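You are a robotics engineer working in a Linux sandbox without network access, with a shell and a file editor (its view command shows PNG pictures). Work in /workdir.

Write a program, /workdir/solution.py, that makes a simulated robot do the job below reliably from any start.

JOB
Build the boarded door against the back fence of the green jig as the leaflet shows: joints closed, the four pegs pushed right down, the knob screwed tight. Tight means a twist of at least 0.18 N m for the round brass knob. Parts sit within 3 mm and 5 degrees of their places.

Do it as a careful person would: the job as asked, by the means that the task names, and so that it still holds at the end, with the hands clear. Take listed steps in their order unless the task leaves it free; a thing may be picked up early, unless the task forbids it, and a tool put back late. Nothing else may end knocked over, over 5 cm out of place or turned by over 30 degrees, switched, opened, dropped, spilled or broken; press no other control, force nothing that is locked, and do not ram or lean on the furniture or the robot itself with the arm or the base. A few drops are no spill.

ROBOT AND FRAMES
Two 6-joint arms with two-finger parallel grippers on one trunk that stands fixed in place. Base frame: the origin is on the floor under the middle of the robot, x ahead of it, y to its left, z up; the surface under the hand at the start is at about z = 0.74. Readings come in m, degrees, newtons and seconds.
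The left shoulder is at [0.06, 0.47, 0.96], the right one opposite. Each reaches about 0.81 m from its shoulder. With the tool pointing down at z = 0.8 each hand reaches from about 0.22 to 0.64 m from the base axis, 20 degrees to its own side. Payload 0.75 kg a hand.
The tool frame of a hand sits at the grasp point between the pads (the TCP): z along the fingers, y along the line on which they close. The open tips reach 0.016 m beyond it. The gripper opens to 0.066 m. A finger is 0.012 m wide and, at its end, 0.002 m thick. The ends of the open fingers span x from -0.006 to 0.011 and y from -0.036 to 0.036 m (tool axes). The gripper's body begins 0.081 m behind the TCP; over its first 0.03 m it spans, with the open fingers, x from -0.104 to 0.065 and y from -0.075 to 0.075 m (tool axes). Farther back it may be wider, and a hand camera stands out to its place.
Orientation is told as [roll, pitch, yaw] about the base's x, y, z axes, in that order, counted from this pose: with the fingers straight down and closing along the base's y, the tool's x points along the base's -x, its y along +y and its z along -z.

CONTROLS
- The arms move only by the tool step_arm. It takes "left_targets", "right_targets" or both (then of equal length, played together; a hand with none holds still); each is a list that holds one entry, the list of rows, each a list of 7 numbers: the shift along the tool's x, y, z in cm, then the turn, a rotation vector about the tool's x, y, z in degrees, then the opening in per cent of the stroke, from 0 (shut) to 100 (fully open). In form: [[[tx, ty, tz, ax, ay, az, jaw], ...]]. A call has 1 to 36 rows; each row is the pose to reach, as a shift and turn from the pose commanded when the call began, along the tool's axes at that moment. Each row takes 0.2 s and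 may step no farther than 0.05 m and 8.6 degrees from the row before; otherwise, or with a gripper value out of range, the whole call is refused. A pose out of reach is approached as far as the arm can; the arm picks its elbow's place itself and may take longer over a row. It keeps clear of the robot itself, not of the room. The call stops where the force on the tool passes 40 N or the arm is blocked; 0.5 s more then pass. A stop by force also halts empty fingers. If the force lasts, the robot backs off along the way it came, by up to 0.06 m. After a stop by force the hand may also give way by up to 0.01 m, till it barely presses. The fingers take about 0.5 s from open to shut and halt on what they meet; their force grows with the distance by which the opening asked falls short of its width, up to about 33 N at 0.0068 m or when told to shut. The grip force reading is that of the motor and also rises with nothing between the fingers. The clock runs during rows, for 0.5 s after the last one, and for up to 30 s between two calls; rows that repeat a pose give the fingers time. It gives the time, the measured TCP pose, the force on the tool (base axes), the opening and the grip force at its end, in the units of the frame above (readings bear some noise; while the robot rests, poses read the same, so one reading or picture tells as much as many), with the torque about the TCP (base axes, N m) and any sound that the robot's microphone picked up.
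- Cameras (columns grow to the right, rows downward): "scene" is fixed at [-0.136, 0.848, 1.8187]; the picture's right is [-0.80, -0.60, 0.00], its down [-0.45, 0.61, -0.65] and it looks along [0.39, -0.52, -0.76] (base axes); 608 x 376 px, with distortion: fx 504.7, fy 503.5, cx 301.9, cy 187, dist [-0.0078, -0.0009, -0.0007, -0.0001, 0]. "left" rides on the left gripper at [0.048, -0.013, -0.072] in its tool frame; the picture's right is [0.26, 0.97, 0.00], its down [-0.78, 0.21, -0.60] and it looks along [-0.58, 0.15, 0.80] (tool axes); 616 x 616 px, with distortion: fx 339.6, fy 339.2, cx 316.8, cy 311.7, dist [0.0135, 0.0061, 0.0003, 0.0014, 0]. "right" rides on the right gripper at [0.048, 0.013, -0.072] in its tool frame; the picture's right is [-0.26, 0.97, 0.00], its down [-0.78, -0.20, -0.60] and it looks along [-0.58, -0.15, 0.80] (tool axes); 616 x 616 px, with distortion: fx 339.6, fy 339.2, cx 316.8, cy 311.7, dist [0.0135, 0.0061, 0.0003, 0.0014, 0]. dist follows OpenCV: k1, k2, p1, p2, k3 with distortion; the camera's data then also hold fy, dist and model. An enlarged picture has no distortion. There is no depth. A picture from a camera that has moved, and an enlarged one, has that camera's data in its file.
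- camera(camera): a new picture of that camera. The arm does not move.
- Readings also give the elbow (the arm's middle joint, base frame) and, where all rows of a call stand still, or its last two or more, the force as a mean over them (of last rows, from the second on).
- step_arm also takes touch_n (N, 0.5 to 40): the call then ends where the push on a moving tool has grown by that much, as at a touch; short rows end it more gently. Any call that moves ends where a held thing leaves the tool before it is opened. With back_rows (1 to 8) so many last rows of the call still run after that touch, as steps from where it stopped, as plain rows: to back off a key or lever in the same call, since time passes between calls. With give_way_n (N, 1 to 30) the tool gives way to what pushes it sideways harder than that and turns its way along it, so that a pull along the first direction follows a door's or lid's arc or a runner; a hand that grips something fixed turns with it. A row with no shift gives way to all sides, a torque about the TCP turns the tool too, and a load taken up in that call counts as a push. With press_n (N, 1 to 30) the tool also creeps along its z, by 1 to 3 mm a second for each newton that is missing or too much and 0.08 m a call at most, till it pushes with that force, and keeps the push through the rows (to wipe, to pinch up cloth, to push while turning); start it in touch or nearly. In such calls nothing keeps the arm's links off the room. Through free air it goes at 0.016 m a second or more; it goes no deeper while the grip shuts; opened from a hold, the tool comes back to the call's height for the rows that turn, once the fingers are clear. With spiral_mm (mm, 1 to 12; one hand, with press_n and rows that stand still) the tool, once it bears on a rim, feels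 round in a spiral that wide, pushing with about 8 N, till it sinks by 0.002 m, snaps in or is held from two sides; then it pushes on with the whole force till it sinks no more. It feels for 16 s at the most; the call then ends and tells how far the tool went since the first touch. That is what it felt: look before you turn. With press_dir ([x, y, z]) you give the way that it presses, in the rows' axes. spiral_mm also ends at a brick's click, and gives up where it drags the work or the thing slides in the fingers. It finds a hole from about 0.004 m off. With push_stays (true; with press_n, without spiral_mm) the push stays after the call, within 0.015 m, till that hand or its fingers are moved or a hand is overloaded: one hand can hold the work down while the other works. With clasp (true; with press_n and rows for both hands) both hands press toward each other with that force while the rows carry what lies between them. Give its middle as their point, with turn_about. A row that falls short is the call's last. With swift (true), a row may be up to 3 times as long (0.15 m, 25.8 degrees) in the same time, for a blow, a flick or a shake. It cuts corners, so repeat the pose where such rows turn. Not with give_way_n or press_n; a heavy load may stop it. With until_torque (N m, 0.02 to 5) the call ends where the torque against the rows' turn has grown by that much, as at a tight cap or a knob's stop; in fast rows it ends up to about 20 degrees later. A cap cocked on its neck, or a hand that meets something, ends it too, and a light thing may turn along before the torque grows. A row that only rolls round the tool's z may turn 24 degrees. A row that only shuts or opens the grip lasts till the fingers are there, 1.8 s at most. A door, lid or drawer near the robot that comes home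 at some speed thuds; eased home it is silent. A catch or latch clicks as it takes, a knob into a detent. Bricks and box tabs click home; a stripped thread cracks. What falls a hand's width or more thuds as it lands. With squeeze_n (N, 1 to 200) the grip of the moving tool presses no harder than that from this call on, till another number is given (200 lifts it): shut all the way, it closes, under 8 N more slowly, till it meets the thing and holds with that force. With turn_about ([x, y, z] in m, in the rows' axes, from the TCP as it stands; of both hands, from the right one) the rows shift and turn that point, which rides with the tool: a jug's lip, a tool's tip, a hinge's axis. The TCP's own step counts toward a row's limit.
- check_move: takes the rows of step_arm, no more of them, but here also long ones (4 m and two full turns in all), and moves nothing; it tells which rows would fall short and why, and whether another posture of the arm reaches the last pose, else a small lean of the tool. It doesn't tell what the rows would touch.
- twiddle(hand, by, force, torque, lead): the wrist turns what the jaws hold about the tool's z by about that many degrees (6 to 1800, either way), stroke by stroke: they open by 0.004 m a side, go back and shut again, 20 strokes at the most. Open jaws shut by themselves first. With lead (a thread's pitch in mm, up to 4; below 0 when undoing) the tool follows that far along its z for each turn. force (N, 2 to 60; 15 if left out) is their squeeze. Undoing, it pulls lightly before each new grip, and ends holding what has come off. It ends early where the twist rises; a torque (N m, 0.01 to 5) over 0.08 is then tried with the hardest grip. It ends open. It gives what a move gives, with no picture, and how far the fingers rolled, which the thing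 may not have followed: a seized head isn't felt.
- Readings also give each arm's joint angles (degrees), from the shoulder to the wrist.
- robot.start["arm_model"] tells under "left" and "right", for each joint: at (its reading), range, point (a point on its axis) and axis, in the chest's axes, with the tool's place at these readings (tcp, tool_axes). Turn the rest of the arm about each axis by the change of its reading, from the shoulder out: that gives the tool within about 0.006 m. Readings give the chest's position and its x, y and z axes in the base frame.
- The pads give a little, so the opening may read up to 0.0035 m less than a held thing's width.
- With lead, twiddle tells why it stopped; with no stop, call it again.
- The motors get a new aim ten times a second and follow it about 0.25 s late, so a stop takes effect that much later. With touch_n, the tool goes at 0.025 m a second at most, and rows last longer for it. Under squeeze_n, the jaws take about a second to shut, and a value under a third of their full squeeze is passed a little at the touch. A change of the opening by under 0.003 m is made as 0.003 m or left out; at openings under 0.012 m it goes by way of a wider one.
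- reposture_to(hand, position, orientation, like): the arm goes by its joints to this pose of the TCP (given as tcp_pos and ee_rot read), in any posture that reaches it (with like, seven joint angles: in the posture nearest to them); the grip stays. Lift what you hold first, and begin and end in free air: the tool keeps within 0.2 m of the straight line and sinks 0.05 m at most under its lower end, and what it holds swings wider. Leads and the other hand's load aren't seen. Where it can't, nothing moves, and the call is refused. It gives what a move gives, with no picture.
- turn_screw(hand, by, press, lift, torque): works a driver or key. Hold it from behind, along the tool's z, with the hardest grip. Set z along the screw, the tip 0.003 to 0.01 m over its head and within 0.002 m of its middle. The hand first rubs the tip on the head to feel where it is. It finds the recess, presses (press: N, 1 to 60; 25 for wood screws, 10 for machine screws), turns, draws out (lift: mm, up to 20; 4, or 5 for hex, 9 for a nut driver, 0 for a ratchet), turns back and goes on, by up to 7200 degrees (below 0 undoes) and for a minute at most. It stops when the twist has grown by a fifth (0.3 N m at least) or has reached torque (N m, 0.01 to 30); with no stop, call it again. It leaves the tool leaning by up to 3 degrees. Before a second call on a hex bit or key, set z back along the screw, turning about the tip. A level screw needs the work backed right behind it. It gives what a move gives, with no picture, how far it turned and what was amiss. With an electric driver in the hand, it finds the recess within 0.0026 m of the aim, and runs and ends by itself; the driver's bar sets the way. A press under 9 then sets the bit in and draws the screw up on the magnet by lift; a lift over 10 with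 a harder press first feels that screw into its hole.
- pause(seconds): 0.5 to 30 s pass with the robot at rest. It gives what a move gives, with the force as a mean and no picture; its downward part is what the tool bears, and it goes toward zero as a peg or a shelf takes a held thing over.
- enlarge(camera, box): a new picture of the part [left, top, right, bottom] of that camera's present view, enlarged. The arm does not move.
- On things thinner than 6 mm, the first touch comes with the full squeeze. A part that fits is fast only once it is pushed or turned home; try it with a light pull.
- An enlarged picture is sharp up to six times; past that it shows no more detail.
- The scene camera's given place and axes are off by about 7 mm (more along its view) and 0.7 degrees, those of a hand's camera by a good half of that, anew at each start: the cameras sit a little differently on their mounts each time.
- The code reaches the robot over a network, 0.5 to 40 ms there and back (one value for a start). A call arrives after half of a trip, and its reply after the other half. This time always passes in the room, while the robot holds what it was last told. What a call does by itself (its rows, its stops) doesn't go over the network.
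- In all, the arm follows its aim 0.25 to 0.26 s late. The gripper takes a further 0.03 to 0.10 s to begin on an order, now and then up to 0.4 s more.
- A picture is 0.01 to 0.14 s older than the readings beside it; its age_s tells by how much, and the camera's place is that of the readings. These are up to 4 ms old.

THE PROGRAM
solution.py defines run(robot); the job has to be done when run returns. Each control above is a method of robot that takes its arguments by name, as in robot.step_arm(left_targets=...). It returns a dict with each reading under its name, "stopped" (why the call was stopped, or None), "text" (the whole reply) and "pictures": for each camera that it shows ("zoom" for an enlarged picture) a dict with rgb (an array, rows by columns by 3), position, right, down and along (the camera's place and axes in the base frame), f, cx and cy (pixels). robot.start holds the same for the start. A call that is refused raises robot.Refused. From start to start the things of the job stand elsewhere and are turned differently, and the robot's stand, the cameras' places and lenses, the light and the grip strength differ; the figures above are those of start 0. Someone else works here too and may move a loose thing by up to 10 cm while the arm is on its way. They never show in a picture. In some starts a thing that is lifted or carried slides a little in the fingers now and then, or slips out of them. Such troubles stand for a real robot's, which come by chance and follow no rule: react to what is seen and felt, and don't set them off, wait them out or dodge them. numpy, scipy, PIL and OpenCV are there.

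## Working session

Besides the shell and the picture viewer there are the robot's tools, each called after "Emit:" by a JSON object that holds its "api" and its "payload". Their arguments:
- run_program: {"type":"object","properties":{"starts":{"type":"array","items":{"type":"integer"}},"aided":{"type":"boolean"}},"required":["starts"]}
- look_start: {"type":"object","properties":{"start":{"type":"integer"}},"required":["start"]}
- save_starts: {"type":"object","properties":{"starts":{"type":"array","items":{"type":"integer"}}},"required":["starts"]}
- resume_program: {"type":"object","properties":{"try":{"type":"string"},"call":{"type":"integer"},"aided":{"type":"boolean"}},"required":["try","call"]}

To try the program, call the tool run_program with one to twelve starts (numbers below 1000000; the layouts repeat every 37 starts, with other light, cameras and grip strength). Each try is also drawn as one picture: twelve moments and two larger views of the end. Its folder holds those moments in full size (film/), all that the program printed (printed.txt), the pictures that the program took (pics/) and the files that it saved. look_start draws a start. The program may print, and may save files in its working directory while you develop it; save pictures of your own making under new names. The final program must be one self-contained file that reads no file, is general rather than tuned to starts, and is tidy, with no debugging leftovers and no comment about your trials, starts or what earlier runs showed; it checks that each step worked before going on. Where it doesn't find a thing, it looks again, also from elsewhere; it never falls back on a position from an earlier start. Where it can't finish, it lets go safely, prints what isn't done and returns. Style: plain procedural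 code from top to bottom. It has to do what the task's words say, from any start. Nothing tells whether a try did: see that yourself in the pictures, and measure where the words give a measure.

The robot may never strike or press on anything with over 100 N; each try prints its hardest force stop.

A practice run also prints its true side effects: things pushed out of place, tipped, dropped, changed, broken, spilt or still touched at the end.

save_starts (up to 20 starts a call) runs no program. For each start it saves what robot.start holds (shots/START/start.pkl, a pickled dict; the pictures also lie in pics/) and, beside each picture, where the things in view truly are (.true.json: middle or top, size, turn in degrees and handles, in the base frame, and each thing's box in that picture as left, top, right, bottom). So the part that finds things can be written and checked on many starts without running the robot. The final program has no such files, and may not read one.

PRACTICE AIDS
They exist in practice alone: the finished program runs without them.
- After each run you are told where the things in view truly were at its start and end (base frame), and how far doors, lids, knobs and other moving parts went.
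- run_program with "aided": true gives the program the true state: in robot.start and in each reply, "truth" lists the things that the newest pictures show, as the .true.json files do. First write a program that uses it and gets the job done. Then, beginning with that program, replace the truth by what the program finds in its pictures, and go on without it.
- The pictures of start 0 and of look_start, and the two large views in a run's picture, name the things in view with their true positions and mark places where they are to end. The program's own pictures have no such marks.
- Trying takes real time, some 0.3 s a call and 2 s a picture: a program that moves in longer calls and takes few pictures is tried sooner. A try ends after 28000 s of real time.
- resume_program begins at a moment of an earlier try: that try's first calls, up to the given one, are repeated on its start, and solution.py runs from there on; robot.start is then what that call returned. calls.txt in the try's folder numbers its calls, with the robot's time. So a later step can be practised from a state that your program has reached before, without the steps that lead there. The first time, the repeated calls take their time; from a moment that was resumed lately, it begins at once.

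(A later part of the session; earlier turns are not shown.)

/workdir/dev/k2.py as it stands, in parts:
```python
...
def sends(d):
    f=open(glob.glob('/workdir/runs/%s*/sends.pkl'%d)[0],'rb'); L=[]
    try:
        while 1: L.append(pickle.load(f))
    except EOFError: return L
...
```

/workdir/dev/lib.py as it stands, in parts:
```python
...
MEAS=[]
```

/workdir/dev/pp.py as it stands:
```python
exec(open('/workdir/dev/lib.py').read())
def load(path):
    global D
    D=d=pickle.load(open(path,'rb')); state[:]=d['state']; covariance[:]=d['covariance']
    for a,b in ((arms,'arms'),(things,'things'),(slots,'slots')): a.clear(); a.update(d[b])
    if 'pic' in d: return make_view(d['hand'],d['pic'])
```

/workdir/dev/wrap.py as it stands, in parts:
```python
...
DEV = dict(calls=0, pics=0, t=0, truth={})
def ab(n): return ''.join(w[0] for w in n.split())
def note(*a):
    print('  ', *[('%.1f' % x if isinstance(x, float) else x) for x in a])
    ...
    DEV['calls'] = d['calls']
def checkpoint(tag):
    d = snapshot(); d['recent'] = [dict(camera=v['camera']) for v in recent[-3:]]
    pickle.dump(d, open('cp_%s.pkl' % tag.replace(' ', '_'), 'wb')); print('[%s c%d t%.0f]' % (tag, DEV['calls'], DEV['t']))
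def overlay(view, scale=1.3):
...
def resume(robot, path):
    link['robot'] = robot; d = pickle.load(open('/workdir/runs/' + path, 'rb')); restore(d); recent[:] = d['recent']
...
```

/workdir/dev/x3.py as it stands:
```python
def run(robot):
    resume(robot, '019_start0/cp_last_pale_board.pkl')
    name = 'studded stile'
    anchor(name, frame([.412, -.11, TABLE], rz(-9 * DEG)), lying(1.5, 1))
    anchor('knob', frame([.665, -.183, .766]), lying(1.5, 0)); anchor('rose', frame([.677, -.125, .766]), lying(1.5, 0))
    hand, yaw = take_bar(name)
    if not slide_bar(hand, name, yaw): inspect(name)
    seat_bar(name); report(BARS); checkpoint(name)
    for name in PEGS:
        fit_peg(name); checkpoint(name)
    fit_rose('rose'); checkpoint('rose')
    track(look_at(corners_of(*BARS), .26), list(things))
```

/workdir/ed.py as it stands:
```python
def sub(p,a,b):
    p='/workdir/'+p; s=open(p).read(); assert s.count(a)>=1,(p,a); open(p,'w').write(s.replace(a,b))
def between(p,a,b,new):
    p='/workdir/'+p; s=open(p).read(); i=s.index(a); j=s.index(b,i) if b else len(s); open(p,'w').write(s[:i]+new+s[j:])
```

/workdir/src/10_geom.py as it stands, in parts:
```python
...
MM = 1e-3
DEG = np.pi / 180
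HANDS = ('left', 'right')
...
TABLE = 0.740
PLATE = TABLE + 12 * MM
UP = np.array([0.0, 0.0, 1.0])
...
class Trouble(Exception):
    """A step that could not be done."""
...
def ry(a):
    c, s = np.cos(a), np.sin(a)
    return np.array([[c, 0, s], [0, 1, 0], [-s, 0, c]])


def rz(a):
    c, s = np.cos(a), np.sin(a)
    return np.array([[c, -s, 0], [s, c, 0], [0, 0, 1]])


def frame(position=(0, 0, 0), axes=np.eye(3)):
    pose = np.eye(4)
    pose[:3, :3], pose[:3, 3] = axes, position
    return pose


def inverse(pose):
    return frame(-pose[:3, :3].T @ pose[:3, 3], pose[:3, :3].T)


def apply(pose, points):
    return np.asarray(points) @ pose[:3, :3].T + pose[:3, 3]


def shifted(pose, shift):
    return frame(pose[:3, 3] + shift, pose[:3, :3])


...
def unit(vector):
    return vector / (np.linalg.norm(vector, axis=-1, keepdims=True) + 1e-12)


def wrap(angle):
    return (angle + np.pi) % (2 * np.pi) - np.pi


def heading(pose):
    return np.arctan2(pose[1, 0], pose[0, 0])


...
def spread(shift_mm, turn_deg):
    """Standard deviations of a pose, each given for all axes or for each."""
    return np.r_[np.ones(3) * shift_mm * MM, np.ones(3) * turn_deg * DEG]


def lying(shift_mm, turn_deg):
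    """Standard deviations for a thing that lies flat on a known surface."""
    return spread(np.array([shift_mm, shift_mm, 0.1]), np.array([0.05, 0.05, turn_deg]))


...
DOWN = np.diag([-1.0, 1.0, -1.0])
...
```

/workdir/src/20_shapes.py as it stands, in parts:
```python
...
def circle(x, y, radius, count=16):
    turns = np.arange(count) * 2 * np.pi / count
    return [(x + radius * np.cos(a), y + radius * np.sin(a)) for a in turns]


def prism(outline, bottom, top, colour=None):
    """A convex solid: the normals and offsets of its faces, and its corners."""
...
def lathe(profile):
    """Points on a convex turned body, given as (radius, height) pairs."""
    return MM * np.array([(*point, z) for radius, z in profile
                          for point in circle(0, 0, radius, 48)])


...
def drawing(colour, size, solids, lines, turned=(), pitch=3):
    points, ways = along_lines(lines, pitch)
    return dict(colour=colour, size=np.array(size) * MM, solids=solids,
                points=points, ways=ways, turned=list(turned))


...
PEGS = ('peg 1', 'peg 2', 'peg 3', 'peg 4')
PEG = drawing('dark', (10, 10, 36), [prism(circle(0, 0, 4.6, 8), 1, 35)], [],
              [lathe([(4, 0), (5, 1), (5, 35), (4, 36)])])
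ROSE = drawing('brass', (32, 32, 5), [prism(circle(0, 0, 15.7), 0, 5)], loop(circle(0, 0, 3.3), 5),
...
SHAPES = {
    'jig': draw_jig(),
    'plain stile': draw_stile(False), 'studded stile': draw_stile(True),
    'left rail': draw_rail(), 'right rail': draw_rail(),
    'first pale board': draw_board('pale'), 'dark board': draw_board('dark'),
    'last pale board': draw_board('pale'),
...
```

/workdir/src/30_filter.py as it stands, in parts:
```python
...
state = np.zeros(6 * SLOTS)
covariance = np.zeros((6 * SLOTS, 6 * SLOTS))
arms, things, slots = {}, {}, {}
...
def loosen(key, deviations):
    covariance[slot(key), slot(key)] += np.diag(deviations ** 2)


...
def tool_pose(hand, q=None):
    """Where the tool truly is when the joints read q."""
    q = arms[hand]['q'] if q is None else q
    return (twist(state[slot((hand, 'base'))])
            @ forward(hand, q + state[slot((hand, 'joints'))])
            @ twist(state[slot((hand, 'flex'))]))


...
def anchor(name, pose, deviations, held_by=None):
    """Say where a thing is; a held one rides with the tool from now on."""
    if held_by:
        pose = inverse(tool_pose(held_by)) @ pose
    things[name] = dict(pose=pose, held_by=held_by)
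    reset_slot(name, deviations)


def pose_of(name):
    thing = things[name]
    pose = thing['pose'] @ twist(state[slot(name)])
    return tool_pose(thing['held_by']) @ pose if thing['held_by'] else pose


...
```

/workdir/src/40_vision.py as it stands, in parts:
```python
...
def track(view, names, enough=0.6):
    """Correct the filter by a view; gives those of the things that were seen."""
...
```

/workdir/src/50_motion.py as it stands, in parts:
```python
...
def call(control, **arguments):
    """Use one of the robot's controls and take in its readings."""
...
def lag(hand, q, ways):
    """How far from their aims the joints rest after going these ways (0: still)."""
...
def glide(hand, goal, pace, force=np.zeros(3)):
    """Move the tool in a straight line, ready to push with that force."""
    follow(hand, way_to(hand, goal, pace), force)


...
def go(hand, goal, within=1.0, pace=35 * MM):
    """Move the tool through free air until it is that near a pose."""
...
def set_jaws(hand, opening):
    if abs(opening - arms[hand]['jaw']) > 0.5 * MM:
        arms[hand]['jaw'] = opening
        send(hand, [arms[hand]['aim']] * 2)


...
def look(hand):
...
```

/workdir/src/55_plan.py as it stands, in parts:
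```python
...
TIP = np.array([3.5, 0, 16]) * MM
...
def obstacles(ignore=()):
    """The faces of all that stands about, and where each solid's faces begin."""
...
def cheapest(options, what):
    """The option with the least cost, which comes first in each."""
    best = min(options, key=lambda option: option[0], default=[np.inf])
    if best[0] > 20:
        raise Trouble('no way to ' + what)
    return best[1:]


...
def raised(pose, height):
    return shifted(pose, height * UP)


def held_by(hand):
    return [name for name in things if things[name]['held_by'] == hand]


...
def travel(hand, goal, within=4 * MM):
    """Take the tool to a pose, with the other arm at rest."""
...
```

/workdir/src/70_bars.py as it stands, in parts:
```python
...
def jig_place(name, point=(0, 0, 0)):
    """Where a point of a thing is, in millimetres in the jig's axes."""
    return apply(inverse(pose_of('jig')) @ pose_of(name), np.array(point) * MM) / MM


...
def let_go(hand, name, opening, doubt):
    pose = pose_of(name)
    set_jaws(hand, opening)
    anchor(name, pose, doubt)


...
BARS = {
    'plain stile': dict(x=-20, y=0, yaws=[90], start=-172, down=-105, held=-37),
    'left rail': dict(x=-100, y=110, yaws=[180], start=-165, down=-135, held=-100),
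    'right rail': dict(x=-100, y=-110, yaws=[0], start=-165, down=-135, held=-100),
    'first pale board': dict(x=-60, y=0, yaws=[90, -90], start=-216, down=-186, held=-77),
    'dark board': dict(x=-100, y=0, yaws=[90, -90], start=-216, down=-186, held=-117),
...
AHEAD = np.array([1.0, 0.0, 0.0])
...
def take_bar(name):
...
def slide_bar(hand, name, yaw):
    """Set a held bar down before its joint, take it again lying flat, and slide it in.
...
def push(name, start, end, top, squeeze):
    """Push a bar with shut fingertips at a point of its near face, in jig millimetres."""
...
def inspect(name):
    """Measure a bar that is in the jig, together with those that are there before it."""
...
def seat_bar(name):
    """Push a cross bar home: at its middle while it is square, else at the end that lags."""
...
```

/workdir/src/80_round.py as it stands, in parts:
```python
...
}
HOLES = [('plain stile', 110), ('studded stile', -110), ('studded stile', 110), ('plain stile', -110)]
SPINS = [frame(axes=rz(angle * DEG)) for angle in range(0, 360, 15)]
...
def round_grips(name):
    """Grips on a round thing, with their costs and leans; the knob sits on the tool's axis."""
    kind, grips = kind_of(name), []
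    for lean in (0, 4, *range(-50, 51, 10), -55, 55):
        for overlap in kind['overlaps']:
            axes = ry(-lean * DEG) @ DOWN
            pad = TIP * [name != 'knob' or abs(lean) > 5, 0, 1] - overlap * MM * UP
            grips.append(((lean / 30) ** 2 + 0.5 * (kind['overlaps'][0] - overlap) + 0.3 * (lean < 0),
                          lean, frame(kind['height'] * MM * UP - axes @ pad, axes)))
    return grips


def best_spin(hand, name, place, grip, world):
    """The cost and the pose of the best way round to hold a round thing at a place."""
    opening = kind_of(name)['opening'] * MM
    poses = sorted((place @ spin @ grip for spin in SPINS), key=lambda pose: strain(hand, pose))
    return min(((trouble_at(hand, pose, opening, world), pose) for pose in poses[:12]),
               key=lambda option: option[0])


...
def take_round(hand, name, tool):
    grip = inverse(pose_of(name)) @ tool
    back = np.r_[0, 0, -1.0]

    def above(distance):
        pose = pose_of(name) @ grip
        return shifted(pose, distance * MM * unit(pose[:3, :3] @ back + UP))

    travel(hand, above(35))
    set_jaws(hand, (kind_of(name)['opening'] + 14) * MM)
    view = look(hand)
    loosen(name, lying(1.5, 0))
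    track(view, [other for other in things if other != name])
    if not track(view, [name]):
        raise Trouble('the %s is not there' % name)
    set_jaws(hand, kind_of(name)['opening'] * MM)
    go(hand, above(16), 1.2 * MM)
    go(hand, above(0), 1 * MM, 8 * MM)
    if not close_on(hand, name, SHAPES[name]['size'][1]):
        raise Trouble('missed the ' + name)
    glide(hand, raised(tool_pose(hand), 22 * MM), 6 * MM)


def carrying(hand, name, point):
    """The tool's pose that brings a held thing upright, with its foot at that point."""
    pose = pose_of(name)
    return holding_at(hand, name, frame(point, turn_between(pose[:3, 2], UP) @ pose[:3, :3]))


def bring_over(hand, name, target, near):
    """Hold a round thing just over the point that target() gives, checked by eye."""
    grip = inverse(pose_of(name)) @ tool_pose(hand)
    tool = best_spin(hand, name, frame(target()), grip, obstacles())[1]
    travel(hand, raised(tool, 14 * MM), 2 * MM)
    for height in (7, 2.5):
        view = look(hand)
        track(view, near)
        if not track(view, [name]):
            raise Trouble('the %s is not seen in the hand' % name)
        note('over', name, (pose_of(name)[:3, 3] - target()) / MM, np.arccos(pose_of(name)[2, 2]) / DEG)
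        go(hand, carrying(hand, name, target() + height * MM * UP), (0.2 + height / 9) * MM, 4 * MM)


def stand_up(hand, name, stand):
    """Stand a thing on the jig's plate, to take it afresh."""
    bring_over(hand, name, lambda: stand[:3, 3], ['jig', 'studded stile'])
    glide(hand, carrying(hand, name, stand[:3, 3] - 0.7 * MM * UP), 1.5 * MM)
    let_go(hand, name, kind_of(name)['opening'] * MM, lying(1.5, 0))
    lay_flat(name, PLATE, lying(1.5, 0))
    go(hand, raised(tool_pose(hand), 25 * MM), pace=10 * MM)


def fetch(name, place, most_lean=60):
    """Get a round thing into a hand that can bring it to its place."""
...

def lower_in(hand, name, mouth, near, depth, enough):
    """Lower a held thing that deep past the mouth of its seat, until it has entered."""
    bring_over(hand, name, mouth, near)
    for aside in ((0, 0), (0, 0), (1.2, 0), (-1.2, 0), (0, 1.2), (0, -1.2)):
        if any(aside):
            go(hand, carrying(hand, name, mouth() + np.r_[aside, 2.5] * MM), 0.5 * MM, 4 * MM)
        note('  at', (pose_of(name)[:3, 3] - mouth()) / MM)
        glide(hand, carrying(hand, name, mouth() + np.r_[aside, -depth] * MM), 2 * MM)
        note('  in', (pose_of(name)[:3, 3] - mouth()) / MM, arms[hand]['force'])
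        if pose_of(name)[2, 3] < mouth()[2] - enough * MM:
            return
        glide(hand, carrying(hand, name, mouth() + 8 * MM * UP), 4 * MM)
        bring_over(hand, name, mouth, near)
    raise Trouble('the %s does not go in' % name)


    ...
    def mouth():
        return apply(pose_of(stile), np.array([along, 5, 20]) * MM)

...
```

View /tmp/s.png

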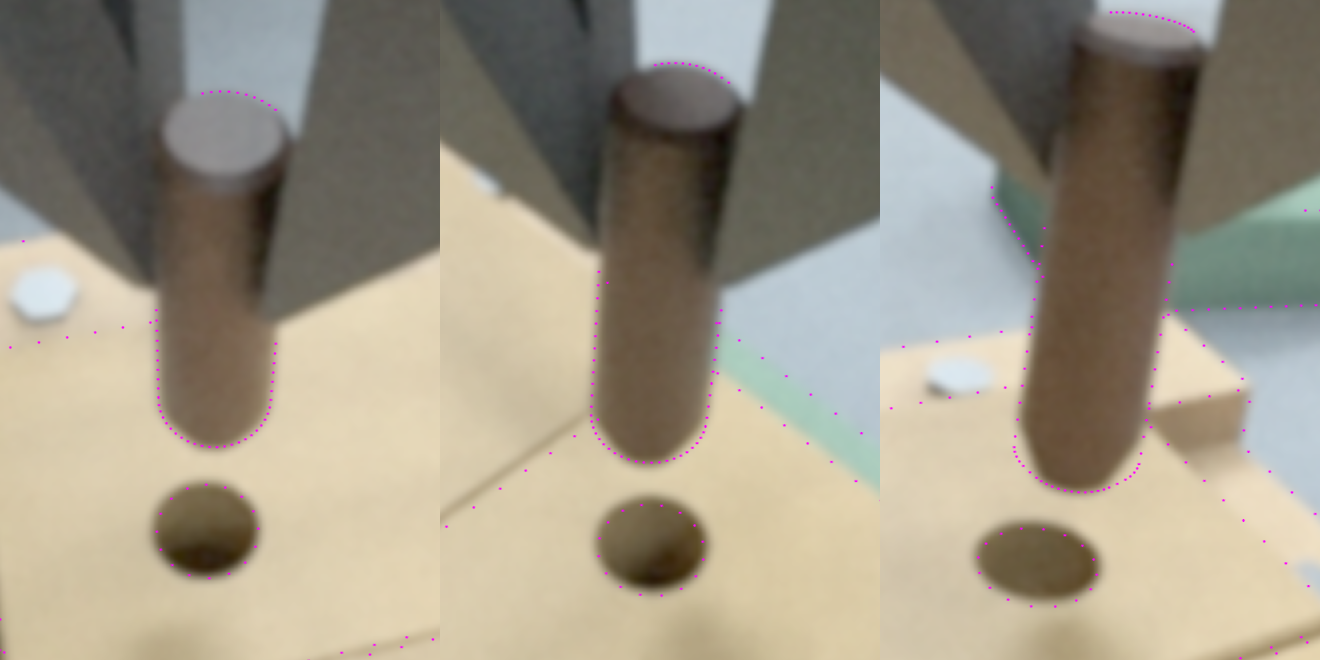

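```bash
cd /workdir && export OMP_NUM_THREADS=1 && cat > /tmp/a.py <<'EOF'
exec(open('/workdir/dev/pp.py').read())
def err(n):
    c=apply(pose_of(n),SHAPES[n]['size'][2]/2*UP); t=min(D['seen'],key=lambda t:np.linalg.norm(c-t['centre']))
    return '%s t%.1f'%(((c-t['centre'])*1e3).round(1),np.arccos(min(1,pose_of(n)[2,2]))/DEG)
for k in (320,352,380,427):
    v=load('runs/020_start0/look%04d.pkl'%k); n=held_by(v['hand'])[0]
    track(v,['jig',*BARS]); b=err(n)
    S0,C0=state.copy(),covariance.copy(); out=[]
    for r,c in ((3.5,4),(3,4),(3.2,5),(3.5,3)):
        state[:]=S0; covariance[:]=C0
        SHAPES[n]=drawing('dark',(10,10,36),[prism(circle(0,0,4.5,8),4,35)],[],[lathe([(r,0),(5,c),(5,35.2),(4.2,36)])])
        track(v,[n]); out.append(err(n)+MEAS[-1][2:])
    print(k,b,'|',' | '.join(out))
E=[]
for run in ('019','020'):
    f=open('runs/%s_start0/sends.pkl'%run,'rb')
    while True:
        try: E.append(pickle.load(f))
        except EOFError: break
P=[]
for e in E:
    if e['ways'] is None: continue
    arms[e['hand']]['learnt']=e['learnt']*0; e['raw']=e['q']-e['aim']-lag(e['hand'],e['q'],e['ways'])
    arms[e['hand']]['learnt']=e['learnt']; e['miss']=e['q']-e['aim']-lag(e['hand'],e['q'],e['ways'])
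E=[e for e in E if 'raw' in e]
for j in range(6):
    rows=[]
    for a,b in zip(E,E[1:]):
        if a['hand']==b['hand'] and np.abs(a['aim']-b['aim']).max()>0 and abs(b['F'][2])<5 and abs(a['F'][2])<5:
            rows.append((abs(b['q'][j]-a['q'][j])/DEG,np.abs(b['q']-a['q']).max()/DEG,a['ways'][j],b['ways'][j],a['raw'][j]/DEG,b['raw'][j]/DEG,b['miss'][j]/DEG))
    R=np.array(rows); mad=lambda x:1.48*np.median(abs(x)) if len(x) else 0
    same=(R[:,2]==R[:,3])&(R[:,3]!=0)&(R[:,1]<6); rev=(R[:,2]==-R[:,3])&(R[:,3]!=0)&(R[:,1]<6); big=(R[:,1]>6)&(R[:,3]!=0); z=R[:,3]==0
    print(j,'same n%d miss %.3f carry %.3f | rev n%d miss %.3f | big n%d miss %.3f raw %.3f| still n%d moved %.3f max %.2f'%(same.sum(),mad(R[same,6]),mad(R[same,5]-R[same,4]),rev.sum(),mad(R[rev,6]),big.sum(),mad(R[big,6]),mad(R[big,5]),z.sum(),mad(R[z,0]),R[z,0].max()),
      'signed by step',[round(float(np.median((R[:,6]*R[:,3])[m])),2) for lo,hi in ((0,.15),(.15,.4),(.4,1),(1,3),(3,200)) if (m:=(R[:,0]>=lo)&(R[:,0]<hi)&(R[:,3]!=0)).any()])
EOF
python3 /tmp/a.py
```

```text
320 [-0.7  0.5  0.3] t0.3 | [ 1.9 -0.4  0.9] t0.9:1.00 /6 | [ 2.2 -0.5  0.3] t1.1:1.00 /6 | [ 1.6 -0.3  1. ] t0.6:0.96 /5 | [ 2.5 -0.5  0.3] t0.7:1.00 /8
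352 [ 0.5 -0.1  0.5] t0.1 | [0.6 0.6 0. ] t0.2:0.98 /1 | [ 0.7  0.8 -0.4] t0.4:0.93 /1 | [0.4 0.4 0.2] t0.4:0.94 /0 | [ 0.7  0.9 -0.2] t0.8:0.96 /2
380 [-1.4  1.3 -0. ] t0.5 | [ 0.2 -0.5 -1.1] t1.0:1.00 /6 | [ 0.3 -0.5 -1.3] t0.8:1.00 /5 | [-0.1 -0.2 -0.8] t0.7:1.00 /3 | [ 0.5 -0.9 -1.4] t0.7:1.00 /7
427 [ 2.4 -2.1  0.2] t0.6 | [ 2.7 -2.3  0.1] t1.0:0.85 /2 | [ 2.4 -2.1  0.2] t0.6:0.58 /1 | [ 2.8 -2.3  0. ] t1.7:0.70 /4 | [ 2.7 -2.2  0.1] t1.0:0.85 /1
0 same n49 miss 0.085 carry 0.141 | rev n47 miss 0.099 | big n69 miss 0.108 raw 0.146| still n121 moved 0.024 max 0.10 signed by step [-0.03, 0.08, -0.02, -0.12, -0.04]
1 same n141 miss 0.122 carry 0.161 | rev n48 miss 0.164 | big n72 miss 0.243 raw 0.212| still n25 moved 0.054 max 0.09 signed by step [-0.04, 0.03, 0.02, -0.01, 0.01]
2 same n105 miss 0.238 carry 0.264 | rev n85 miss 0.221 | big n72 miss 0.325 raw 0.269| still n27 moved 0.099 max 0.20 signed by step [-0.14, 0.03, 0.07, 0.09, -0.07]
3 same n93 miss 0.240 carry 0.305 | rev n50 miss 0.307 | big n65 miss 0.203 raw 0.186| still n73 moved 0.098 max 0.66 signed by step [-0.16, -0.0, 0.14, 0.13, -0.01]
4 same n113 miss 0.269 carry 0.312 | rev n75 miss 0.229 | big n72 miss 0.250 raw 0.255| still n25 moved 0.254 max 0.49 signed by step [-0.14, -0.11, 0.04, 0.03, 0.05]
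5 same n47 miss 0.259 carry 0.220 | rev n48 miss 0.311 | big n71 miss 0.229 raw 0.237| still n109 moved 0.131 max 0.71 signed by step [-0.24, -0.07, 0.08, 0.19, -0.02]
```

```bash
cd /workdir && export OMP_NUM_THREADS=1 && python3 - <<'EOF'
from ed import *
sub('src/20_shapes.py', "[prism(circle(0, 0, 4.6, 8), 1, 35)], [],\n              [lathe([(4, 0), (5, 1), (5, 35), (4, 36)])])", "[prism(circle(0, 0, 4.6, 8), 4, 35)], [],\n              [lathe([(3.3, 0), (5, 4.6), (5, 35.2), (4.2, 36)])])")
between('src/80_round.py', "def bring_over", "def stand_up", '''def see_in_hand(view, name):
    """Measure a held thing, allowing for its having slid in the fingers."""
    for doubt in (spread(0.2, 0.3), spread(2, 4), spread(4, 10)):
        loosen(name, doubt)
        if track(view, [name], 0.7):
            return
    raise Trouble('the %s is not seen in the hand' % name)


def bring_over(hand, name, target, below):
    """Hold a round thing just over the point that target() gives on the things below."""
    grip = inverse(pose_of(name)) @ tool_pose(hand)
    tool = best_spin(hand, name, frame(target()), grip, obstacles())[1]
    beyond = unit(-tool[:3, 0] * [1, 1, 0]) * (SHAPES[name]['size'][0] - 10 * MM)
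    travel(hand, shifted(tool, beyond + 14 * MM * UP))
    for other in below:
        loosen(other, lying(1.5, 0.4))
    for height in (7, 3):
        view = look(hand)
        track(view, ['jig', *below], 0.5)
        see_in_hand(view, name)
        note('over', name, (pose_of(name)[:3, 3] - target()) / MM, np.arccos(pose_of(name)[2, 2]) / DEG)
        go(hand, carrying(hand, name, target() + height * MM * UP), 1.5 * MM, 6 * MM)


''')
sub('src/80_round.py', "['jig', 'studded stile'])", "[])")
between('src/80_round.py', "def lower_in", None, '''def lower_in(hand, name, mouth, below, enough):
    """Dip a held thing at the mouth of its seat until it goes in that many millimetres."""
    for offsets in ([0, 0, 1.2, -1.2], [0, 1.2j, -1.2j, 0], [2, -2, 2j, -2j], [0, 0, 0, 0]):
        bring_over(hand, name, mouth, below)
        for offset in offsets:
            aside = offset * np.exp(1j * heading(tool_pose(hand)))
            point = mouth() + np.array([aside.real, aside.imag, 0]) * MM
            if offset or np.linalg.norm(pose_of(name)[:3, 3] - point - 3 * MM * UP) > MM:
                go(hand, carrying(hand, name, point + 3 * MM * UP), 0.9 * MM, 4 * MM)
            a = (pose_of(name)[:3, 3] - mouth()) / MM
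            glide(hand, carrying(hand, name, point - (enough + 3) * MM * UP), 2 * MM)
            note('  dip', a, '->', (pose_of(name)[:3, 3] - mouth()) / MM, arms[hand]['force'])
            if pose_of(name)[2, 3] < mouth()[2] - enough * MM:
                return
            glide(hand, carrying(hand, name, point + 5 * MM * UP), 4 * MM)
    raise Trouble('the %s does not go in' % name)


def press_down(hand, name, height, force):
    """Push a held thing straight down from where it is, to bring its foot to that height."""
    foot = np.r_[pose_of(name)[:2, 3], height]
    glide(hand, carrying(hand, name, foot), 3 * MM, -force * UP)
    note('  down', (pose_of(name)[2, 3] - height) / MM, arms[hand]['force'])


def rise_of(hand, name, seat, below):
    """How many millimetres a thing that was let go stands over its seat, by eye."""
    anchor(name, frame(seat()), spread(np.array([0.2, 0.2, 0]), 0.3))
    view = look(hand)
    for other in below:
        loosen(other, lying(1, 0.3))
    track(view, ['jig', *below], 0.5)
    for doubt in (2, 6):
        anchor(name, frame(seat() + (doubt - 2) * MM * UP), spread(np.array([0.25, 0.25, doubt]), 0.3))
        if track(view, [name]):
            note('rise', name, (pose_of(name)[:3, 3] - seat()) / MM)
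            return (pose_of(name)[2, 3] - seat()[2]) / MM
    raise Trouble('the %s is not in its place' % name)


def fit_peg(name):
    stile, along = HOLES[PEGS.index(name)]

    def seat():
        return apply(pose_of(stile), np.array([along, 5, 0]) * MM)

    hand = fetch(name, frame(seat()))
    lower_in(hand, name, lambda: seat() + 20 * MM * UP, [stile], 4)
    for force in (3, 12):
        press_down(hand, name, PLATE, force)
    glide(hand, tool_pose(hand), MM)
    let_go(hand, name, 30 * MM, lying(1, 0))
    go(hand, raised(tool_pose(hand), 22 * MM), pace=10 * MM)
    rise_of(hand, name, seat, [stile])


def on_stud(height):
    return apply(pose_of('studded stile'), (20 + height) * MM * UP)


def fit_rose(name):
    hand = fetch(name, frame(on_stud(5)))
    lower_in(hand, name, lambda: on_stud(15), ['studded stile'], 3)
    press_down(hand, name, on_stud(3)[2], 0)
    let_go(hand, name, 50 * MM, lying(1, 0))
    go(hand, raised(tool_pose(hand), 25 * MM), pace=10 * MM)
    rise_of(hand, name, lambda: on_stud(0), ['studded stile'])
''')
sub('src/80_round.py', "grips.append(((lean / 30) ** 2 + 0.5 * (kind['overlaps'][0] - overlap) + 0.3 * (lean < 0),", "grips.append(((lean / 27) ** 2 + 0.5 * (kind['overlaps'][0] - overlap) + (-35 < lean < -5),")
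sub('src/80_round.py', "go(hand, above(0), 1 * MM, 8 * MM)", "go(hand, above(0), 1.3 * MM, 8 * MM)")
sub('src/80_round.py', "go(hand, above(16), 1.2 * MM)", "go(hand, above(16), 1.8 * MM)")
open('dev/x3.py','w').write('''def run(robot):
    resume(robot, '019_start0/cp_last_pale_board.pkl')
    name = 'studded stile'
    anchor(name, frame([.412, -.11, TABLE], rz(-9 * DEG)), lying(1.5, 1))
    anchor('knob', frame([.665, -.183, .766]), lying(1.5, 0)); anchor('rose', frame([.677, -.125, .766]), lying(1.5, 0))
    hand, yaw = take_bar(name)
    if not slide_bar(hand, name, yaw): inspect(name)
    seat_bar(name); checkpoint(name)
    for name in PEGS:
        fit_peg(name); checkpoint(name)
    fit_rose('rose'); checkpoint('rose')
    name = 'knob'
    hand = fetch(name, frame(on_stud(12)), 5); checkpoint('knob held')
    bring_over(hand, name, lambda: on_stud(15), ['studded stile', 'rose']); checkpoint('knob over')
    glide(hand, carrying(hand, name, on_stud(10)), 1.5 * MM)
    note('  dip', (pose_of(name)[:3, 3] - on_stud(15)) / MM, arms[hand]['force'])
    track(look(hand), ['studded stile'])
    for i in range(4):
        r = call('twiddle', hand=hand, by=720, force=15, torque=0.25, lead=1.0)
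        print(r['text'][:900] if i == 0 else r['text'][:200], r['stopped'], (pose_of(name)[:3, 3] - on_stud(15)) / MM)
        look(hand); print([t for t in DEV['seen'] if t['name'] == 'round brass knob'])
''')
EOF
./mk x3
```

```text
(no output)
```

Emit:
{"api": "resume_program", "payload": {"try": "019_start0", "call": 263, "aided": true}}

```text
start 0: the program crashed; ended at 703 s after 151 calls; force stops 0; side effects: none; picture: runs/021_start0/film.png
truly, at the start (base frame, m): plain stile middle [0.47, 0.273, 0.75], turned 2.0 degrees; studded stile middle [0.416, -0.109, 0.758], turned 3.0 degrees; door rail middle [0.427, 0.367, 0.75], turned -85.0 degrees; door rail middle [0.439, -0.198, 0.75], turned -76.0 degrees; pale door board middle [0.45, 0.437, 0.748], turned -2.0 degrees; dark door board middle [0.456, 0.523, 0.748], turned 10.0 degrees; pale door board middle [0.461, -0.344, 0.748], turned 129.0 degrees; walnut peg middle [0.635, 0.482, 0.764], turned -92.0 degrees; walnut peg middle [0.634, 0.448, 0.764], turned -92.0 degrees; walnut peg middle [0.633, 0.414, 0.764], turned -92.0 degrees; walnut peg middle [0.632, 0.38, 0.764], turned -92.0 degrees; brass knob rose middle [0.677, -0.125, 0.768], turned -101.0 degrees; round brass knob middle [0.665, -0.183, 0.781], turned -101.0 degrees; knob block middle [0.671, -0.154, 0.755], turned -101.0 degrees
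truly, at the end (base frame, m): plain stile middle [0.574, 0.074, 0.762], turned -90.0 degrees; studded stile middle [0.411, 0.076, 0.769], turned -90.0 degrees; door rail middle [0.493, 0.185, 0.762], turned -91.0 degrees; door rail middle [0.492, -0.035, 0.762], turned 89.0 degrees; pale door board middle [0.534, 0.075, 0.76], turned 90.0 degrees; dark door board middle [0.494, 0.075, 0.76], turned 90.0 degrees; pale door board middle [0.454, 0.076, 0.76], turned -90.0 degrees; walnut peg middle [0.568, 0.185, 0.77], turned -123.0 degrees; walnut peg middle [0.417, 0.186, 0.77], turned -79.0 degrees; walnut peg middle [0.568, -0.035, 0.783], turned -77.0 degrees; brass knob rose middle [0.677, -0.125, 0.768], turned -101.0 degrees; round brass knob middle [0.665, -0.183, 0.781], turned -101.0 degrees; knob block middle [0.671, -0.154, 0.755], turned -101.0 degrees; leaflet middle [0.788, 0.163, 0.873], turned -85.0 degrees; short lattice strip middle [0.465, -0.614, 0.758], turned 0.0 degrees; short lattice strip middle [0.465, -0.648, 0.758], turned 0.0 degrees
   down [-219.5   -2.     0.2]
   stroke -205.5 [-203.7   -1.5    0.2] [-6.9 -8.1  1.2]
   stroke -196 [-193.3   -0.5   -0. ] [-7.9 -9.6  1.8]
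   push right [-2.5  0.7 -1.6] [ -7.8 -10.8   2.5]
   squeeze right [-2.1  0.7 -1.3] [-8.5  9.6 -5.8]
   seat -0.0 13.3 0 2.1 -> [-0.1 -0. ]
[studded stile c304 t549]
   plan peg 1 [(np.float64(0.5), 'left', 10)]
   over peg 1 [ 2.7 -0.6 13.7] 0.3
   over peg 1 [-0.5  0.5  5.6] 0.9
     dip [ 0.1 -0.4  2.7] -> [ 0.7 -0.3 -6.2] [ 2.6 -1.   1.2]
     down -0.8 [-6.   2.9  6. ]
     down -0.8 [ 6.6 -2.3  8.9]
   rise peg 1 [ 0.4  0.2 -0.2]
[peg 1 c329 t585]
   plan peg 2 [(np.float64(0.4), 'left', 4)]
   cruise [np.float64(1.5), 0.2]
   over peg 2 [ 0.6  0.4 13.8] 0.6
   over peg 2 [-0.  -0.4  6.9] 0.3
     dip [ 0.2 -0.5  3.1] -> [ 0.7  0.1 -4.8] [-2.1 -0.3  3.6]
     down -0.9 [-1.2  0.5  7.3]
     down -1.0 [ 4.6 -5.4  8.3]
   rise peg 2 [ 0.2  0.4 -0.4]
[peg 2 c353 t618]
   plan peg 3 [(np.float64(1.2), 'left', 20)]
   over peg 3 [-0.3  1.1 13.1] 0.5
   over peg 3 [ 0.8 -0.7  6.6] 0.3
     dip [ 0.5 -0.5  2.4] -> [-0.3 -0.4 -6.8] [-1.1  0.7  3. ]
     down -1.3 [-2.5  2.6  7.4]
     down -0.9 [ 7.3 -8.6  7.8]
   rise peg 3 [ 0.5 -0.1 -0.3]
[peg 3 c389 t665]
   plan peg 4 [(np.float64(3.5), 'left', 40), (np.float64(4.2), 'left', 20), (np.float64(4.3), 'left', 20), (np.float64(4.9), 'left', 20)]
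   over peg 4 [-0.  -0.2 15.6] 1.1
   over peg 4 [ 0.4 -0.7  7.8] 0.3
     dip [-0.2 -0.1  3. ] -> [-0.3 -0.4 -6.5] [-3.1  2.8  1.9]
     down 13.0 [-9.   9.3 11.7]
     down 0.5 [-3.3  4.1 16.7]
Traceback (most recent call last):
  File "solution.py", line 1670, in run
    fit_peg(name); checkpoint(name)
    ~~~~~~~^^^^^^
  File "solution.py", line 1559, in fit_peg
    rise_of(hand, name, seat, [stile])
    ~~~~~~~^^^^^^^^^^^^^^^^^^^^^^^^^^^
  File "solution.py", line 1543, in rise_of
    raise Trouble('the %s is not in its place' % name)
<run_path>.Trouble: the peg 4 is not in its place
```

```bash
cd /workdir && export OMP_NUM_THREADS=1 && python3 - <<'EOF'
from ed import *
between('src/80_round.py', "def press_down", "def on_stud", '''def see_on_seat(view, name, seat, stile):
    """How many millimetres a thing that was let go stands over its seat on a stile."""
    things.pop(name)
    loosen(stile, lying(1, 0.3))
    track(view, ['jig', stile], 0.5)
    for rise, doubt in ((0, 2), (11, 4), (5, 6)):
        anchor(name, frame(seat() + rise * MM * UP), spread(np.array([0.3, 0.3, doubt]), 0.2 + rise / 8))
        if track(view, [name], 0.75):
            note('rise', name, (pose_of(name)[:3, 3] - seat()) / MM)
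            return (pose_of(name)[2, 3] - seat()[2]) / MM
    raise Trouble('the %s is not in its place' % name)


def close_joints(side):
    """Press the door toward the back fence, in line with the rail on that side."""
    push('studded stile', (min(-200, jig_place('studded stile')[0] - 20), 80 * side), -200, 20, 12)


def tap(name):
    """Push a peg down with shut fingertips; gives the hand that did it."""
    world, options = obstacles([name]), []
    for hand in HANDS:
        for lean in range(0, 51, 10):
            axes = ry(-lean * DEG) @ DOWN
            grip = frame(36 * MM * UP - axes @ (TIP + [3.5 * MM * (lean > 0), 0, 0]), axes)
            cost, pose = best_spin(hand, name, frame(pose_of(name)[:3, 3]), grip, world)
            options.append((cost + (lean / 27) ** 2, hand, pose))
    hand, pose = cheapest(options, 'push down ' + name)
    travel(hand, raised(pose, 12 * MM))
    set_jaws(hand, 0)
    go(hand, raised(pose, 4 * MM), 1.2 * MM, 4 * MM)
    glide(hand, raised(pose, PLATE - pose_of(name)[2, 3]), 2 * MM, -15 * UP)
    note('tap', (tool_pose(hand)[:3, 3] - pose[:3, 3]) / MM, arms[hand]['force'])
    go(hand, raised(pose, 12 * MM), pace=6 * MM)
    set_jaws(hand, 30 * MM)
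    return hand


def fit_peg(name):
    stile, along = HOLES[PEGS.index(name)]

    def seat():
        return apply(pose_of(stile), np.array([along, 5, 0]) * MM)

    hand = fetch(name, frame(seat()))
    lower_in(hand, name, lambda: seat() + 20 * MM * UP, [stile], 3.5)
    foot = np.r_[pose_of(name)[:2, 3], PLATE] + 0.7 * MM * AHEAD
    glide(hand, carrying(hand, name, foot), 3 * MM, 1.5 * AHEAD - UP)
    note('  down', (pose_of(name)[:3, 3] - seat()) / MM, arms[hand]['force'])
    let_go(hand, name, 30 * MM, lying(1, 0))
    go(hand, raised(tool_pose(hand), 22 * MM), pace=10 * MM)
    for attempt in range(4):
        rise = see_on_seat(look(hand), name, seat, stile)
        if rise < 0.8:
            return
        if rise > 5 or attempt:
            close_joints(np.sign(jig_place(name)[1]))
        hand = tap(name)
    raise Trouble('the %s does not go right down' % name)


''')
between('src/80_round.py', "def fit_rose", None, '''def fit_rose(name):
    hand = fetch(name, frame(on_stud(5)))
    lower_in(hand, name, lambda: on_stud(15), ['studded stile'], 3)
    foot = np.r_[pose_of(name)[:2, 3], on_stud(4)[2]] + 0.5 * MM * AHEAD
    glide(hand, carrying(hand, name, foot), 2 * MM)
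    note('  down', (pose_of(name)[:3, 3] - on_stud(0)) / MM, arms[hand]['force'])
    let_go(hand, name, 50 * MM, lying(1, 0))
    go(hand, raised(tool_pose(hand), 25 * MM), pace=10 * MM)
    if see_on_seat(look(hand), name, lambda: on_stud(0), 'studded stile') > 3:
        raise Trouble('the rose is not down on the stile')
''')
sub('src/80_round.py', "HOLES = [('plain stile', 110), ('studded stile', -110), ('studded stile', 110), ('plain stile', -110)]", "HOLES = [('plain stile', 110), ('plain stile', -110), ('studded stile', -110), ('studded stile', 110)]")
sub('dev/x3.py', "        fit_peg(name); checkpoint(name)", "        fit_peg(name); checkpoint(name)\n        if name == 'peg 2': close_joints(-1); tap(name)")
sub('dev/wrap.py', "def checkpoint(tag):", """def door_truth():
    T = {}
    for t in DEV.get('seen') or []:
        c = apply(inverse(pose_of('jig')), t['centre']) / MM
        if ('stile' in t['name'] or 'rail' in t['name']) and abs(c[1]) < 130: T[ab(t['name']) + '+-'[int(c[1] < -50)]] = round(c[0], 1)
    return ' '.join('%s%.0f' % i for i in T.items())
def checkpoint(tag):""")
sub('dev/wrap.py', "print('[%s c%d t%.0f]' % (tag, DEV['calls'], DEV['t']))", "print('[%s c%d t%.0f] %s' % (tag, DEV['calls'], DEV['t'], door_truth()))")
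EOF
./mk x3
```

```text
(no output)
```

Emit:
{"api": "resume_program", "payload": {"try": "019_start0", "call": 263, "aided": true}}

```text
start 0: the program ran to its end; ended at 1180 s after 264 calls; force stops 0; side effects: none; picture: runs/022_start0/film.png
truly, at the start (base frame, m): plain stile middle [0.47, 0.273, 0.75], turned 2.0 degrees; studded stile middle [0.416, -0.109, 0.758], turned 3.0 degrees; door rail middle [0.427, 0.367, 0.75], turned -85.0 degrees; door rail middle [0.439, -0.198, 0.75], turned -76.0 degrees; pale door board middle [0.45, 0.437, 0.748], turned -2.0 degrees; dark door board middle [0.456, 0.523, 0.748], turned 10.0 degrees; pale door board middle [0.461, -0.344, 0.748], turned 129.0 degrees; walnut peg middle [0.635, 0.482, 0.764], turned -92.0 degrees; walnut peg middle [0.634, 0.448, 0.764], turned -92.0 degrees; walnut peg middle [0.633, 0.414, 0.764], turned -92.0 degrees; walnut peg middle [0.632, 0.38, 0.764], turned -92.0 degrees; brass knob rose middle [0.677, -0.125, 0.768], turned -101.0 degrees; round brass knob middle [0.665, -0.183, 0.781], turned -101.0 degrees; knob block middle [0.671, -0.154, 0.755], turned -101.0 degrees
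truly, at the end (base frame, m): plain stile middle [0.575, 0.075, 0.762], turned -90.0 degrees; studded stile middle [0.415, 0.073, 0.769], turned -90.0 degrees; door rail middle [0.495, 0.184, 0.762], turned -89.0 degrees; door rail middle [0.495, -0.035, 0.762], turned 91.0 degrees; pale door board middle [0.535, 0.075, 0.76], turned 90.0 degrees; dark door board middle [0.495, 0.075, 0.76], turned 90.0 degrees; pale door board middle [0.456, 0.074, 0.76], turned -90.0 degrees; walnut peg middle [0.57, 0.185, 0.77], turned -124.0 degrees; walnut peg middle [0.42, 0.184, 0.77], turned -79.0 degrees; brass knob rose middle [0.414, 0.073, 0.775], turned 44.0 degrees; round brass knob middle [0.415, 0.073, 0.795], turned 178.0 degrees; short lattice strip middle [0.465, -0.614, 0.758], turned 0.0 degrees; short lattice strip middle [0.465, -0.648, 0.758], turned 0.0 degrees; knob block middle [0.672, -0.155, 0.755], turned -101.0 degrees; strip rack middle [0.465, -0.665, 0.747], turned -90.0 degrees; long lattice strip middle [0.465, -0.682, 0.758], turned 0.0 degrees
  0.1 -4. ] [-1.8  1.5  4. ]
t: 978.8
left_tcp_pos: [0.4105, 0.0688, 0.796]
left_ee_rot: [4.7, 0.4, -113.6]
left_contact_force: [0.0, -0.4, -1.2]
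left_mean force: [0.48, -1.15, -0.34]
left_moment: [-0.06, 0.0, -0.03]
left_opening: 0.0658
left_grasp_force: 0.0
left_joint angles: [49.8, 44.4, 0.0, 73.0, -2.9, 58.7, -62.5]
left_elbow: [0.2228, 0.2771, 1.1329]
right_tcp_pos: [0.2983, -0.4598, 0.9978]
right_ee_rot: [0.7, 0.4, -0.1]
right_contact_force: [1.0, -0.2, -0.2]
right_mean force: [0.0, 0.22, -0.16]
right_moment: [-0.01, -0.02, 0.0]
right_opening: 0.0464
right_grasp_force: 0.0
right_joint angles: [1.8, -21.2, 0.0, 123.5, 0.8, 78.2, 1.7]
right_elbow: [0.0069, -0.4718, 1.2609]
chest position: [-0.0, -0.0, 0.96]
chest axes: [[1.0, 0.0, 0.0], [0.0, 1.0, 0.0], [0.0, 0.0, 1.0]]
fingers rolled: 448.0
strokes: 5 None [  0.   -3.1 -14.9]
[{'name': 'round brass knob', 'centre': [0.415, 0.077, 0.797], 'size': [0.028, 0.028, 0.03], 'yaw': -106.0, 'tilt': 0, 'foot_top_z': [0.782, 0.812]}]
   STOP the force on the tool changed by as much as was asked; the commanded pose is now the measu
t: 1033.2
left_tcp_pos: [0.4125, 0.0693, 0.787]
left_ee_rot: [-2.1, 4.2, 154.8]
left_contact_force: [3.2, -4.1, 0.9]
left_moment: [-0.1, 0.03, 0.08]
left_opening: 0.0658
left_grasp_force: 0.0
left_joi the force on the tool changed by as much as was asked; the commanded pose is now the measured one [  1.5  -3.5 -24.3]
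[{'name': 'round brass knob', 'centre': [0.414, 0.074, 0.796], 'size': [0.028, 0.028, 0.03], 'yaw': 21.0, 'tilt': 0, 'foot_top_z': [0.781, 0.811]}]
   STOP the force on the tool changed by as much as was asked; the commanded pose is now the measu
t: 1112.5
left_tcp_pos: [0.4137, 0.0703, 0.7881]
left_ee_rot: [-3.2, 3.5, 167.5]
left_contact_force: [4.2, -3.8, 0.3]
left_moment: [-0.13, -0.03, 0.05]
left_opening: 0.0661
left_grasp_force: 0.1
left_ the force on the tool changed by as much as was asked; the commanded pose is now the measured one [  2.3  -1.2 -23.5]
[{'name': 'round brass knob', 'centre': [0.414, 0.073, 0.796], 'size': [0.028, 0.028, 0.03], 'yaw': -104.0, 'tilt': 0, 'foot_top_z': [0.781, 0.811]}]
t: 1179.6
left_tcp_pos: [0.4129, 0.0682, 0.7939]
left_ee_rot: [-4.4, 3.0, 159.3]
left_contact_force: [-0.8, -0.3, 0.1]
left_mean force: [-0.12, -0.07, 0.0]
left_moment: [-0.01, -0.05, -0.01]
left_open None [  1.5  -3.  -17.8]
[{'name': 'round brass knob', 'centre': [0.415, 0.073, 0.795], 'size': [0.028, 0.028, 0.03], 'yaw': 178.0, 'tilt': 0, 'foot_top_z': [0.78, 0.81]}]
```

```bash
cd /workdir; grep -v "^left_\|^right_\|^chest" runs/022_start0/printed.txt | cut -c1-150 | sed -n '7,75p'; tail -12 runs/022_start0/calls.txt; grep -i "sound\|heard" runs/022_start0/trace.txt | head; ls runs/022_start0/look*.pkl | tail -7
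```

```text
[studded stile c304 t552] ps+-20 ss+-180 dr+-100 dr--100
   plan peg 1 [(np.float64(0.5), 'left', 10)]
   over peg 1 [ 1.1 -1.5 13.4] 0.5
   over peg 1 [0.  0.1 7.7] 0.6
     dip [0.1 0.3 2.7] -> [ 0.7  0.2 -5.6] [ 0.8 -0.8  2.8]
     down [ 1.1 -0.3  1.6] [-10.4   5.5   4.1]
   rise peg 1 [ 0.5 -0.  -0. ]
[peg 1 c327 t586] ps+-20 ss+-180 dr+-99 dr--100
   plan peg 2 [(np.float64(3.6), 'left', 40), (np.float64(3.4), 'left', 4), (np.float64(3.4), 'left', 4), (np.float64(4.0), 'left', 4)]
   cruise [np.float64(1.5), 0.2]
   over peg 2 [ 2.   2.1 10.5] 0.8
   over peg 2 [ 0.6 -1.3  7. ] 0.4
   plan peg 2 [(np.float64(1.9), 'right', 30)]
   over peg 2 [ 1.6  2.6 14.3] 0.3
   over peg 2 [0.7 0.  7.3] 0.7
     dip [0.3 0.4 3.2] -> [ 0.6  1.  -4. ] [1.5 1.2 1.5]
     down [1.4 1.  0.2] [-9.  -5.4  1.9]
   rise peg 2 [ 0.5  0.5 -0.5]
[peg 2 c373 t656] ps+-19 ss+-179 dr+-99 dr--99
   push right [-2.8 -0.7 -1.9] [-6.1 -5.5  2.1]
   squeeze right [-2.4 -0.5 -1.9] [-8.9 10.1 -1.8]
   tap [0.4 1.1 1.7] [-6.3 -5.9 20.6]
   plan peg 3 [(np.float64(1.0), 'left', 10)]
   over peg 3 [ 0.3  2.  13.3] 0.0
   over peg 3 [ 0.9 -0.2  6.6] 0.8
     dip [0.2 0.3 2.9] -> [ 0.5  0.8 -6.2] [1.  0.5 2.3]
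     down [0.8 1.  0.2] [-0.1 -1.6  3. ]
   rise peg 3 [ 0.4  0.4 -0.5]
[peg 3 c414 t720] ps+-19 ss+-179 dr+-99 dr--99
   plan peg 4 [(np.float64(1.5), 'left', 20)]
   over peg 4 [ 0.6  1.8 11.3] 0.8
   over peg 4 [ 0.5 -0.2  7.1] 0.5
     dip [0.3 0.3 3.7] -> [ 1.2 -1.6 -2.8] [-1.6  2.   3.2]
     dip [-0.2 -0.4  3.3] -> [-0.1 -0.4 -5.7] [ 0.3 -1.1  2.7]
     down [0.7 2.2 0.3] [-5.8  5.7  4.9]
   rise peg 4 [ 0.5 -0.1 -0.3]
[peg 4 c443 t761] ps+-19 ss+-180 dr+-99 dr--100
   plan rose [(np.float64(4.2), 'right', -40), (np.float64(8.6), 'right', -40), (np.float64(10.4), 'right', 40), (np.float64(10.4), 'right', 40)]
   cruise [np.float64(16.8), np.float64(16.9), np.float64(17.1), np.float64(17.6), np.float64(17.7), np.float64(3.2), np.float64(3.4)]
   over rose [  3.  -23.8  14. ] 1.2
   over rose [ 0.5 -1.1  6.6] 0.3
     dip [-0.  -0.2  2.5] -> [ 0.8  1.  -4.1] [-4.6 -4.3  1.9]
     down [1.3 2.2 7.1] [-4.1 -5.   4.6]
   rise rose [-0.1  0.6  0.5]
[rose c474 t822] ps+-19 ss+-179 dr+-99 dr--99
   plan knob [(np.float64(inf), 'left', 0), (np.float64(4.1), 'right', -40), (np.float64(4.2), 'right', 40), (np.float64(4.5), 'right', 40)]
   cruise [np.float64(15.5), np.float64(15.7), np.float64(16.0), np.float64(16.3), np.float64(16.6), 2.0, 2.3]
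   cruise [np.float64(15.6), np.float64(15.8), np.float64(16.1), np.float64(16.4), 1.1, 2.0, 2.3]
   over knob [  6.2 -16.8   8.6] 1.1
   over knob [-0.  -0.9  5.6] 0.2
   plan knob [(np.float64(0.3), 'left', 4)]
[knob held c511 t894] ps+-19 ss+-179 dr+-99 dr--99
   over knob [ 12.9 -12.6  15.3] 0.0
   over knob [ 0.2 -0.4  6.7] 0.1
[knob over c517 t902] ps+-19 ss+-179 dr+-99 dr--99
     dip [-1.1  0.1 -4. ] [-1.8  1.5  4. ]
t: 978.8
fingers rolled: 448.0
strokes: 5 None [  0.   -3.1 -14.9]
[{'name': 'round brass knob', 'centre': [0.415, 0.077, 0.797], 'size': [0.028, 0.028, 0.03], 'yaw': -106.0, 'tilt': 0, 'foot_top_z': [0.782, 0.812]}]
   STOP the force on the tool changed by as much as was asked; the commanded pose is now the measu
t: 1033.2
[{'name': 'round brass knob', 'centre': [0.414, 0.074, 0.796], 'size': [0.028, 0.028, 0.03], 'yaw': 21.0, 'tilt': 0, 'foot_top_z': [0.781, 0.811]}]
   STOP the force on the tool changed by as much as was asked; the commanded pose is now the measu
t: 1112.5
[{'name': 'round brass knob', 'centre': [0.414, 0.073, 0.796], 'size': [0.028, 0.028, 0.03], 'yaw': -104.0, 'tilt': 0, 'foot_top_z': [0.781, 0.811]}]
t: 1179.6
[{'name': 'round brass knob', 'centre': [0.415, 0.073, 0.795], 'size': [0.028, 0.028, 0.03], 'yaw': 178.0, 'tilt': 0, 'foot_top_z': [0.78, 0.81]}]
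516 900.2 s camera
517 901.7 s step_arm
518 903.7 s step_arm
519 903.7 s camera
520 978.8 s twiddle
521 978.9 s camera
522 1033.2 s twiddle
523 1033.3 s camera
524 1112.5 s twiddle
525 1112.6 s camera
526 1179.6 s twiddle
527 1179.6 s camera
runs/022_start0/look0514.pkl
runs/022_start0/look0516.pkl
runs/022_start0/look0519.pkl
runs/022_start0/look0521.pkl
runs/022_start0/look0523.pkl
runs/022_start0/look0525.pkl
runs/022_start0/look0527.pkl
```

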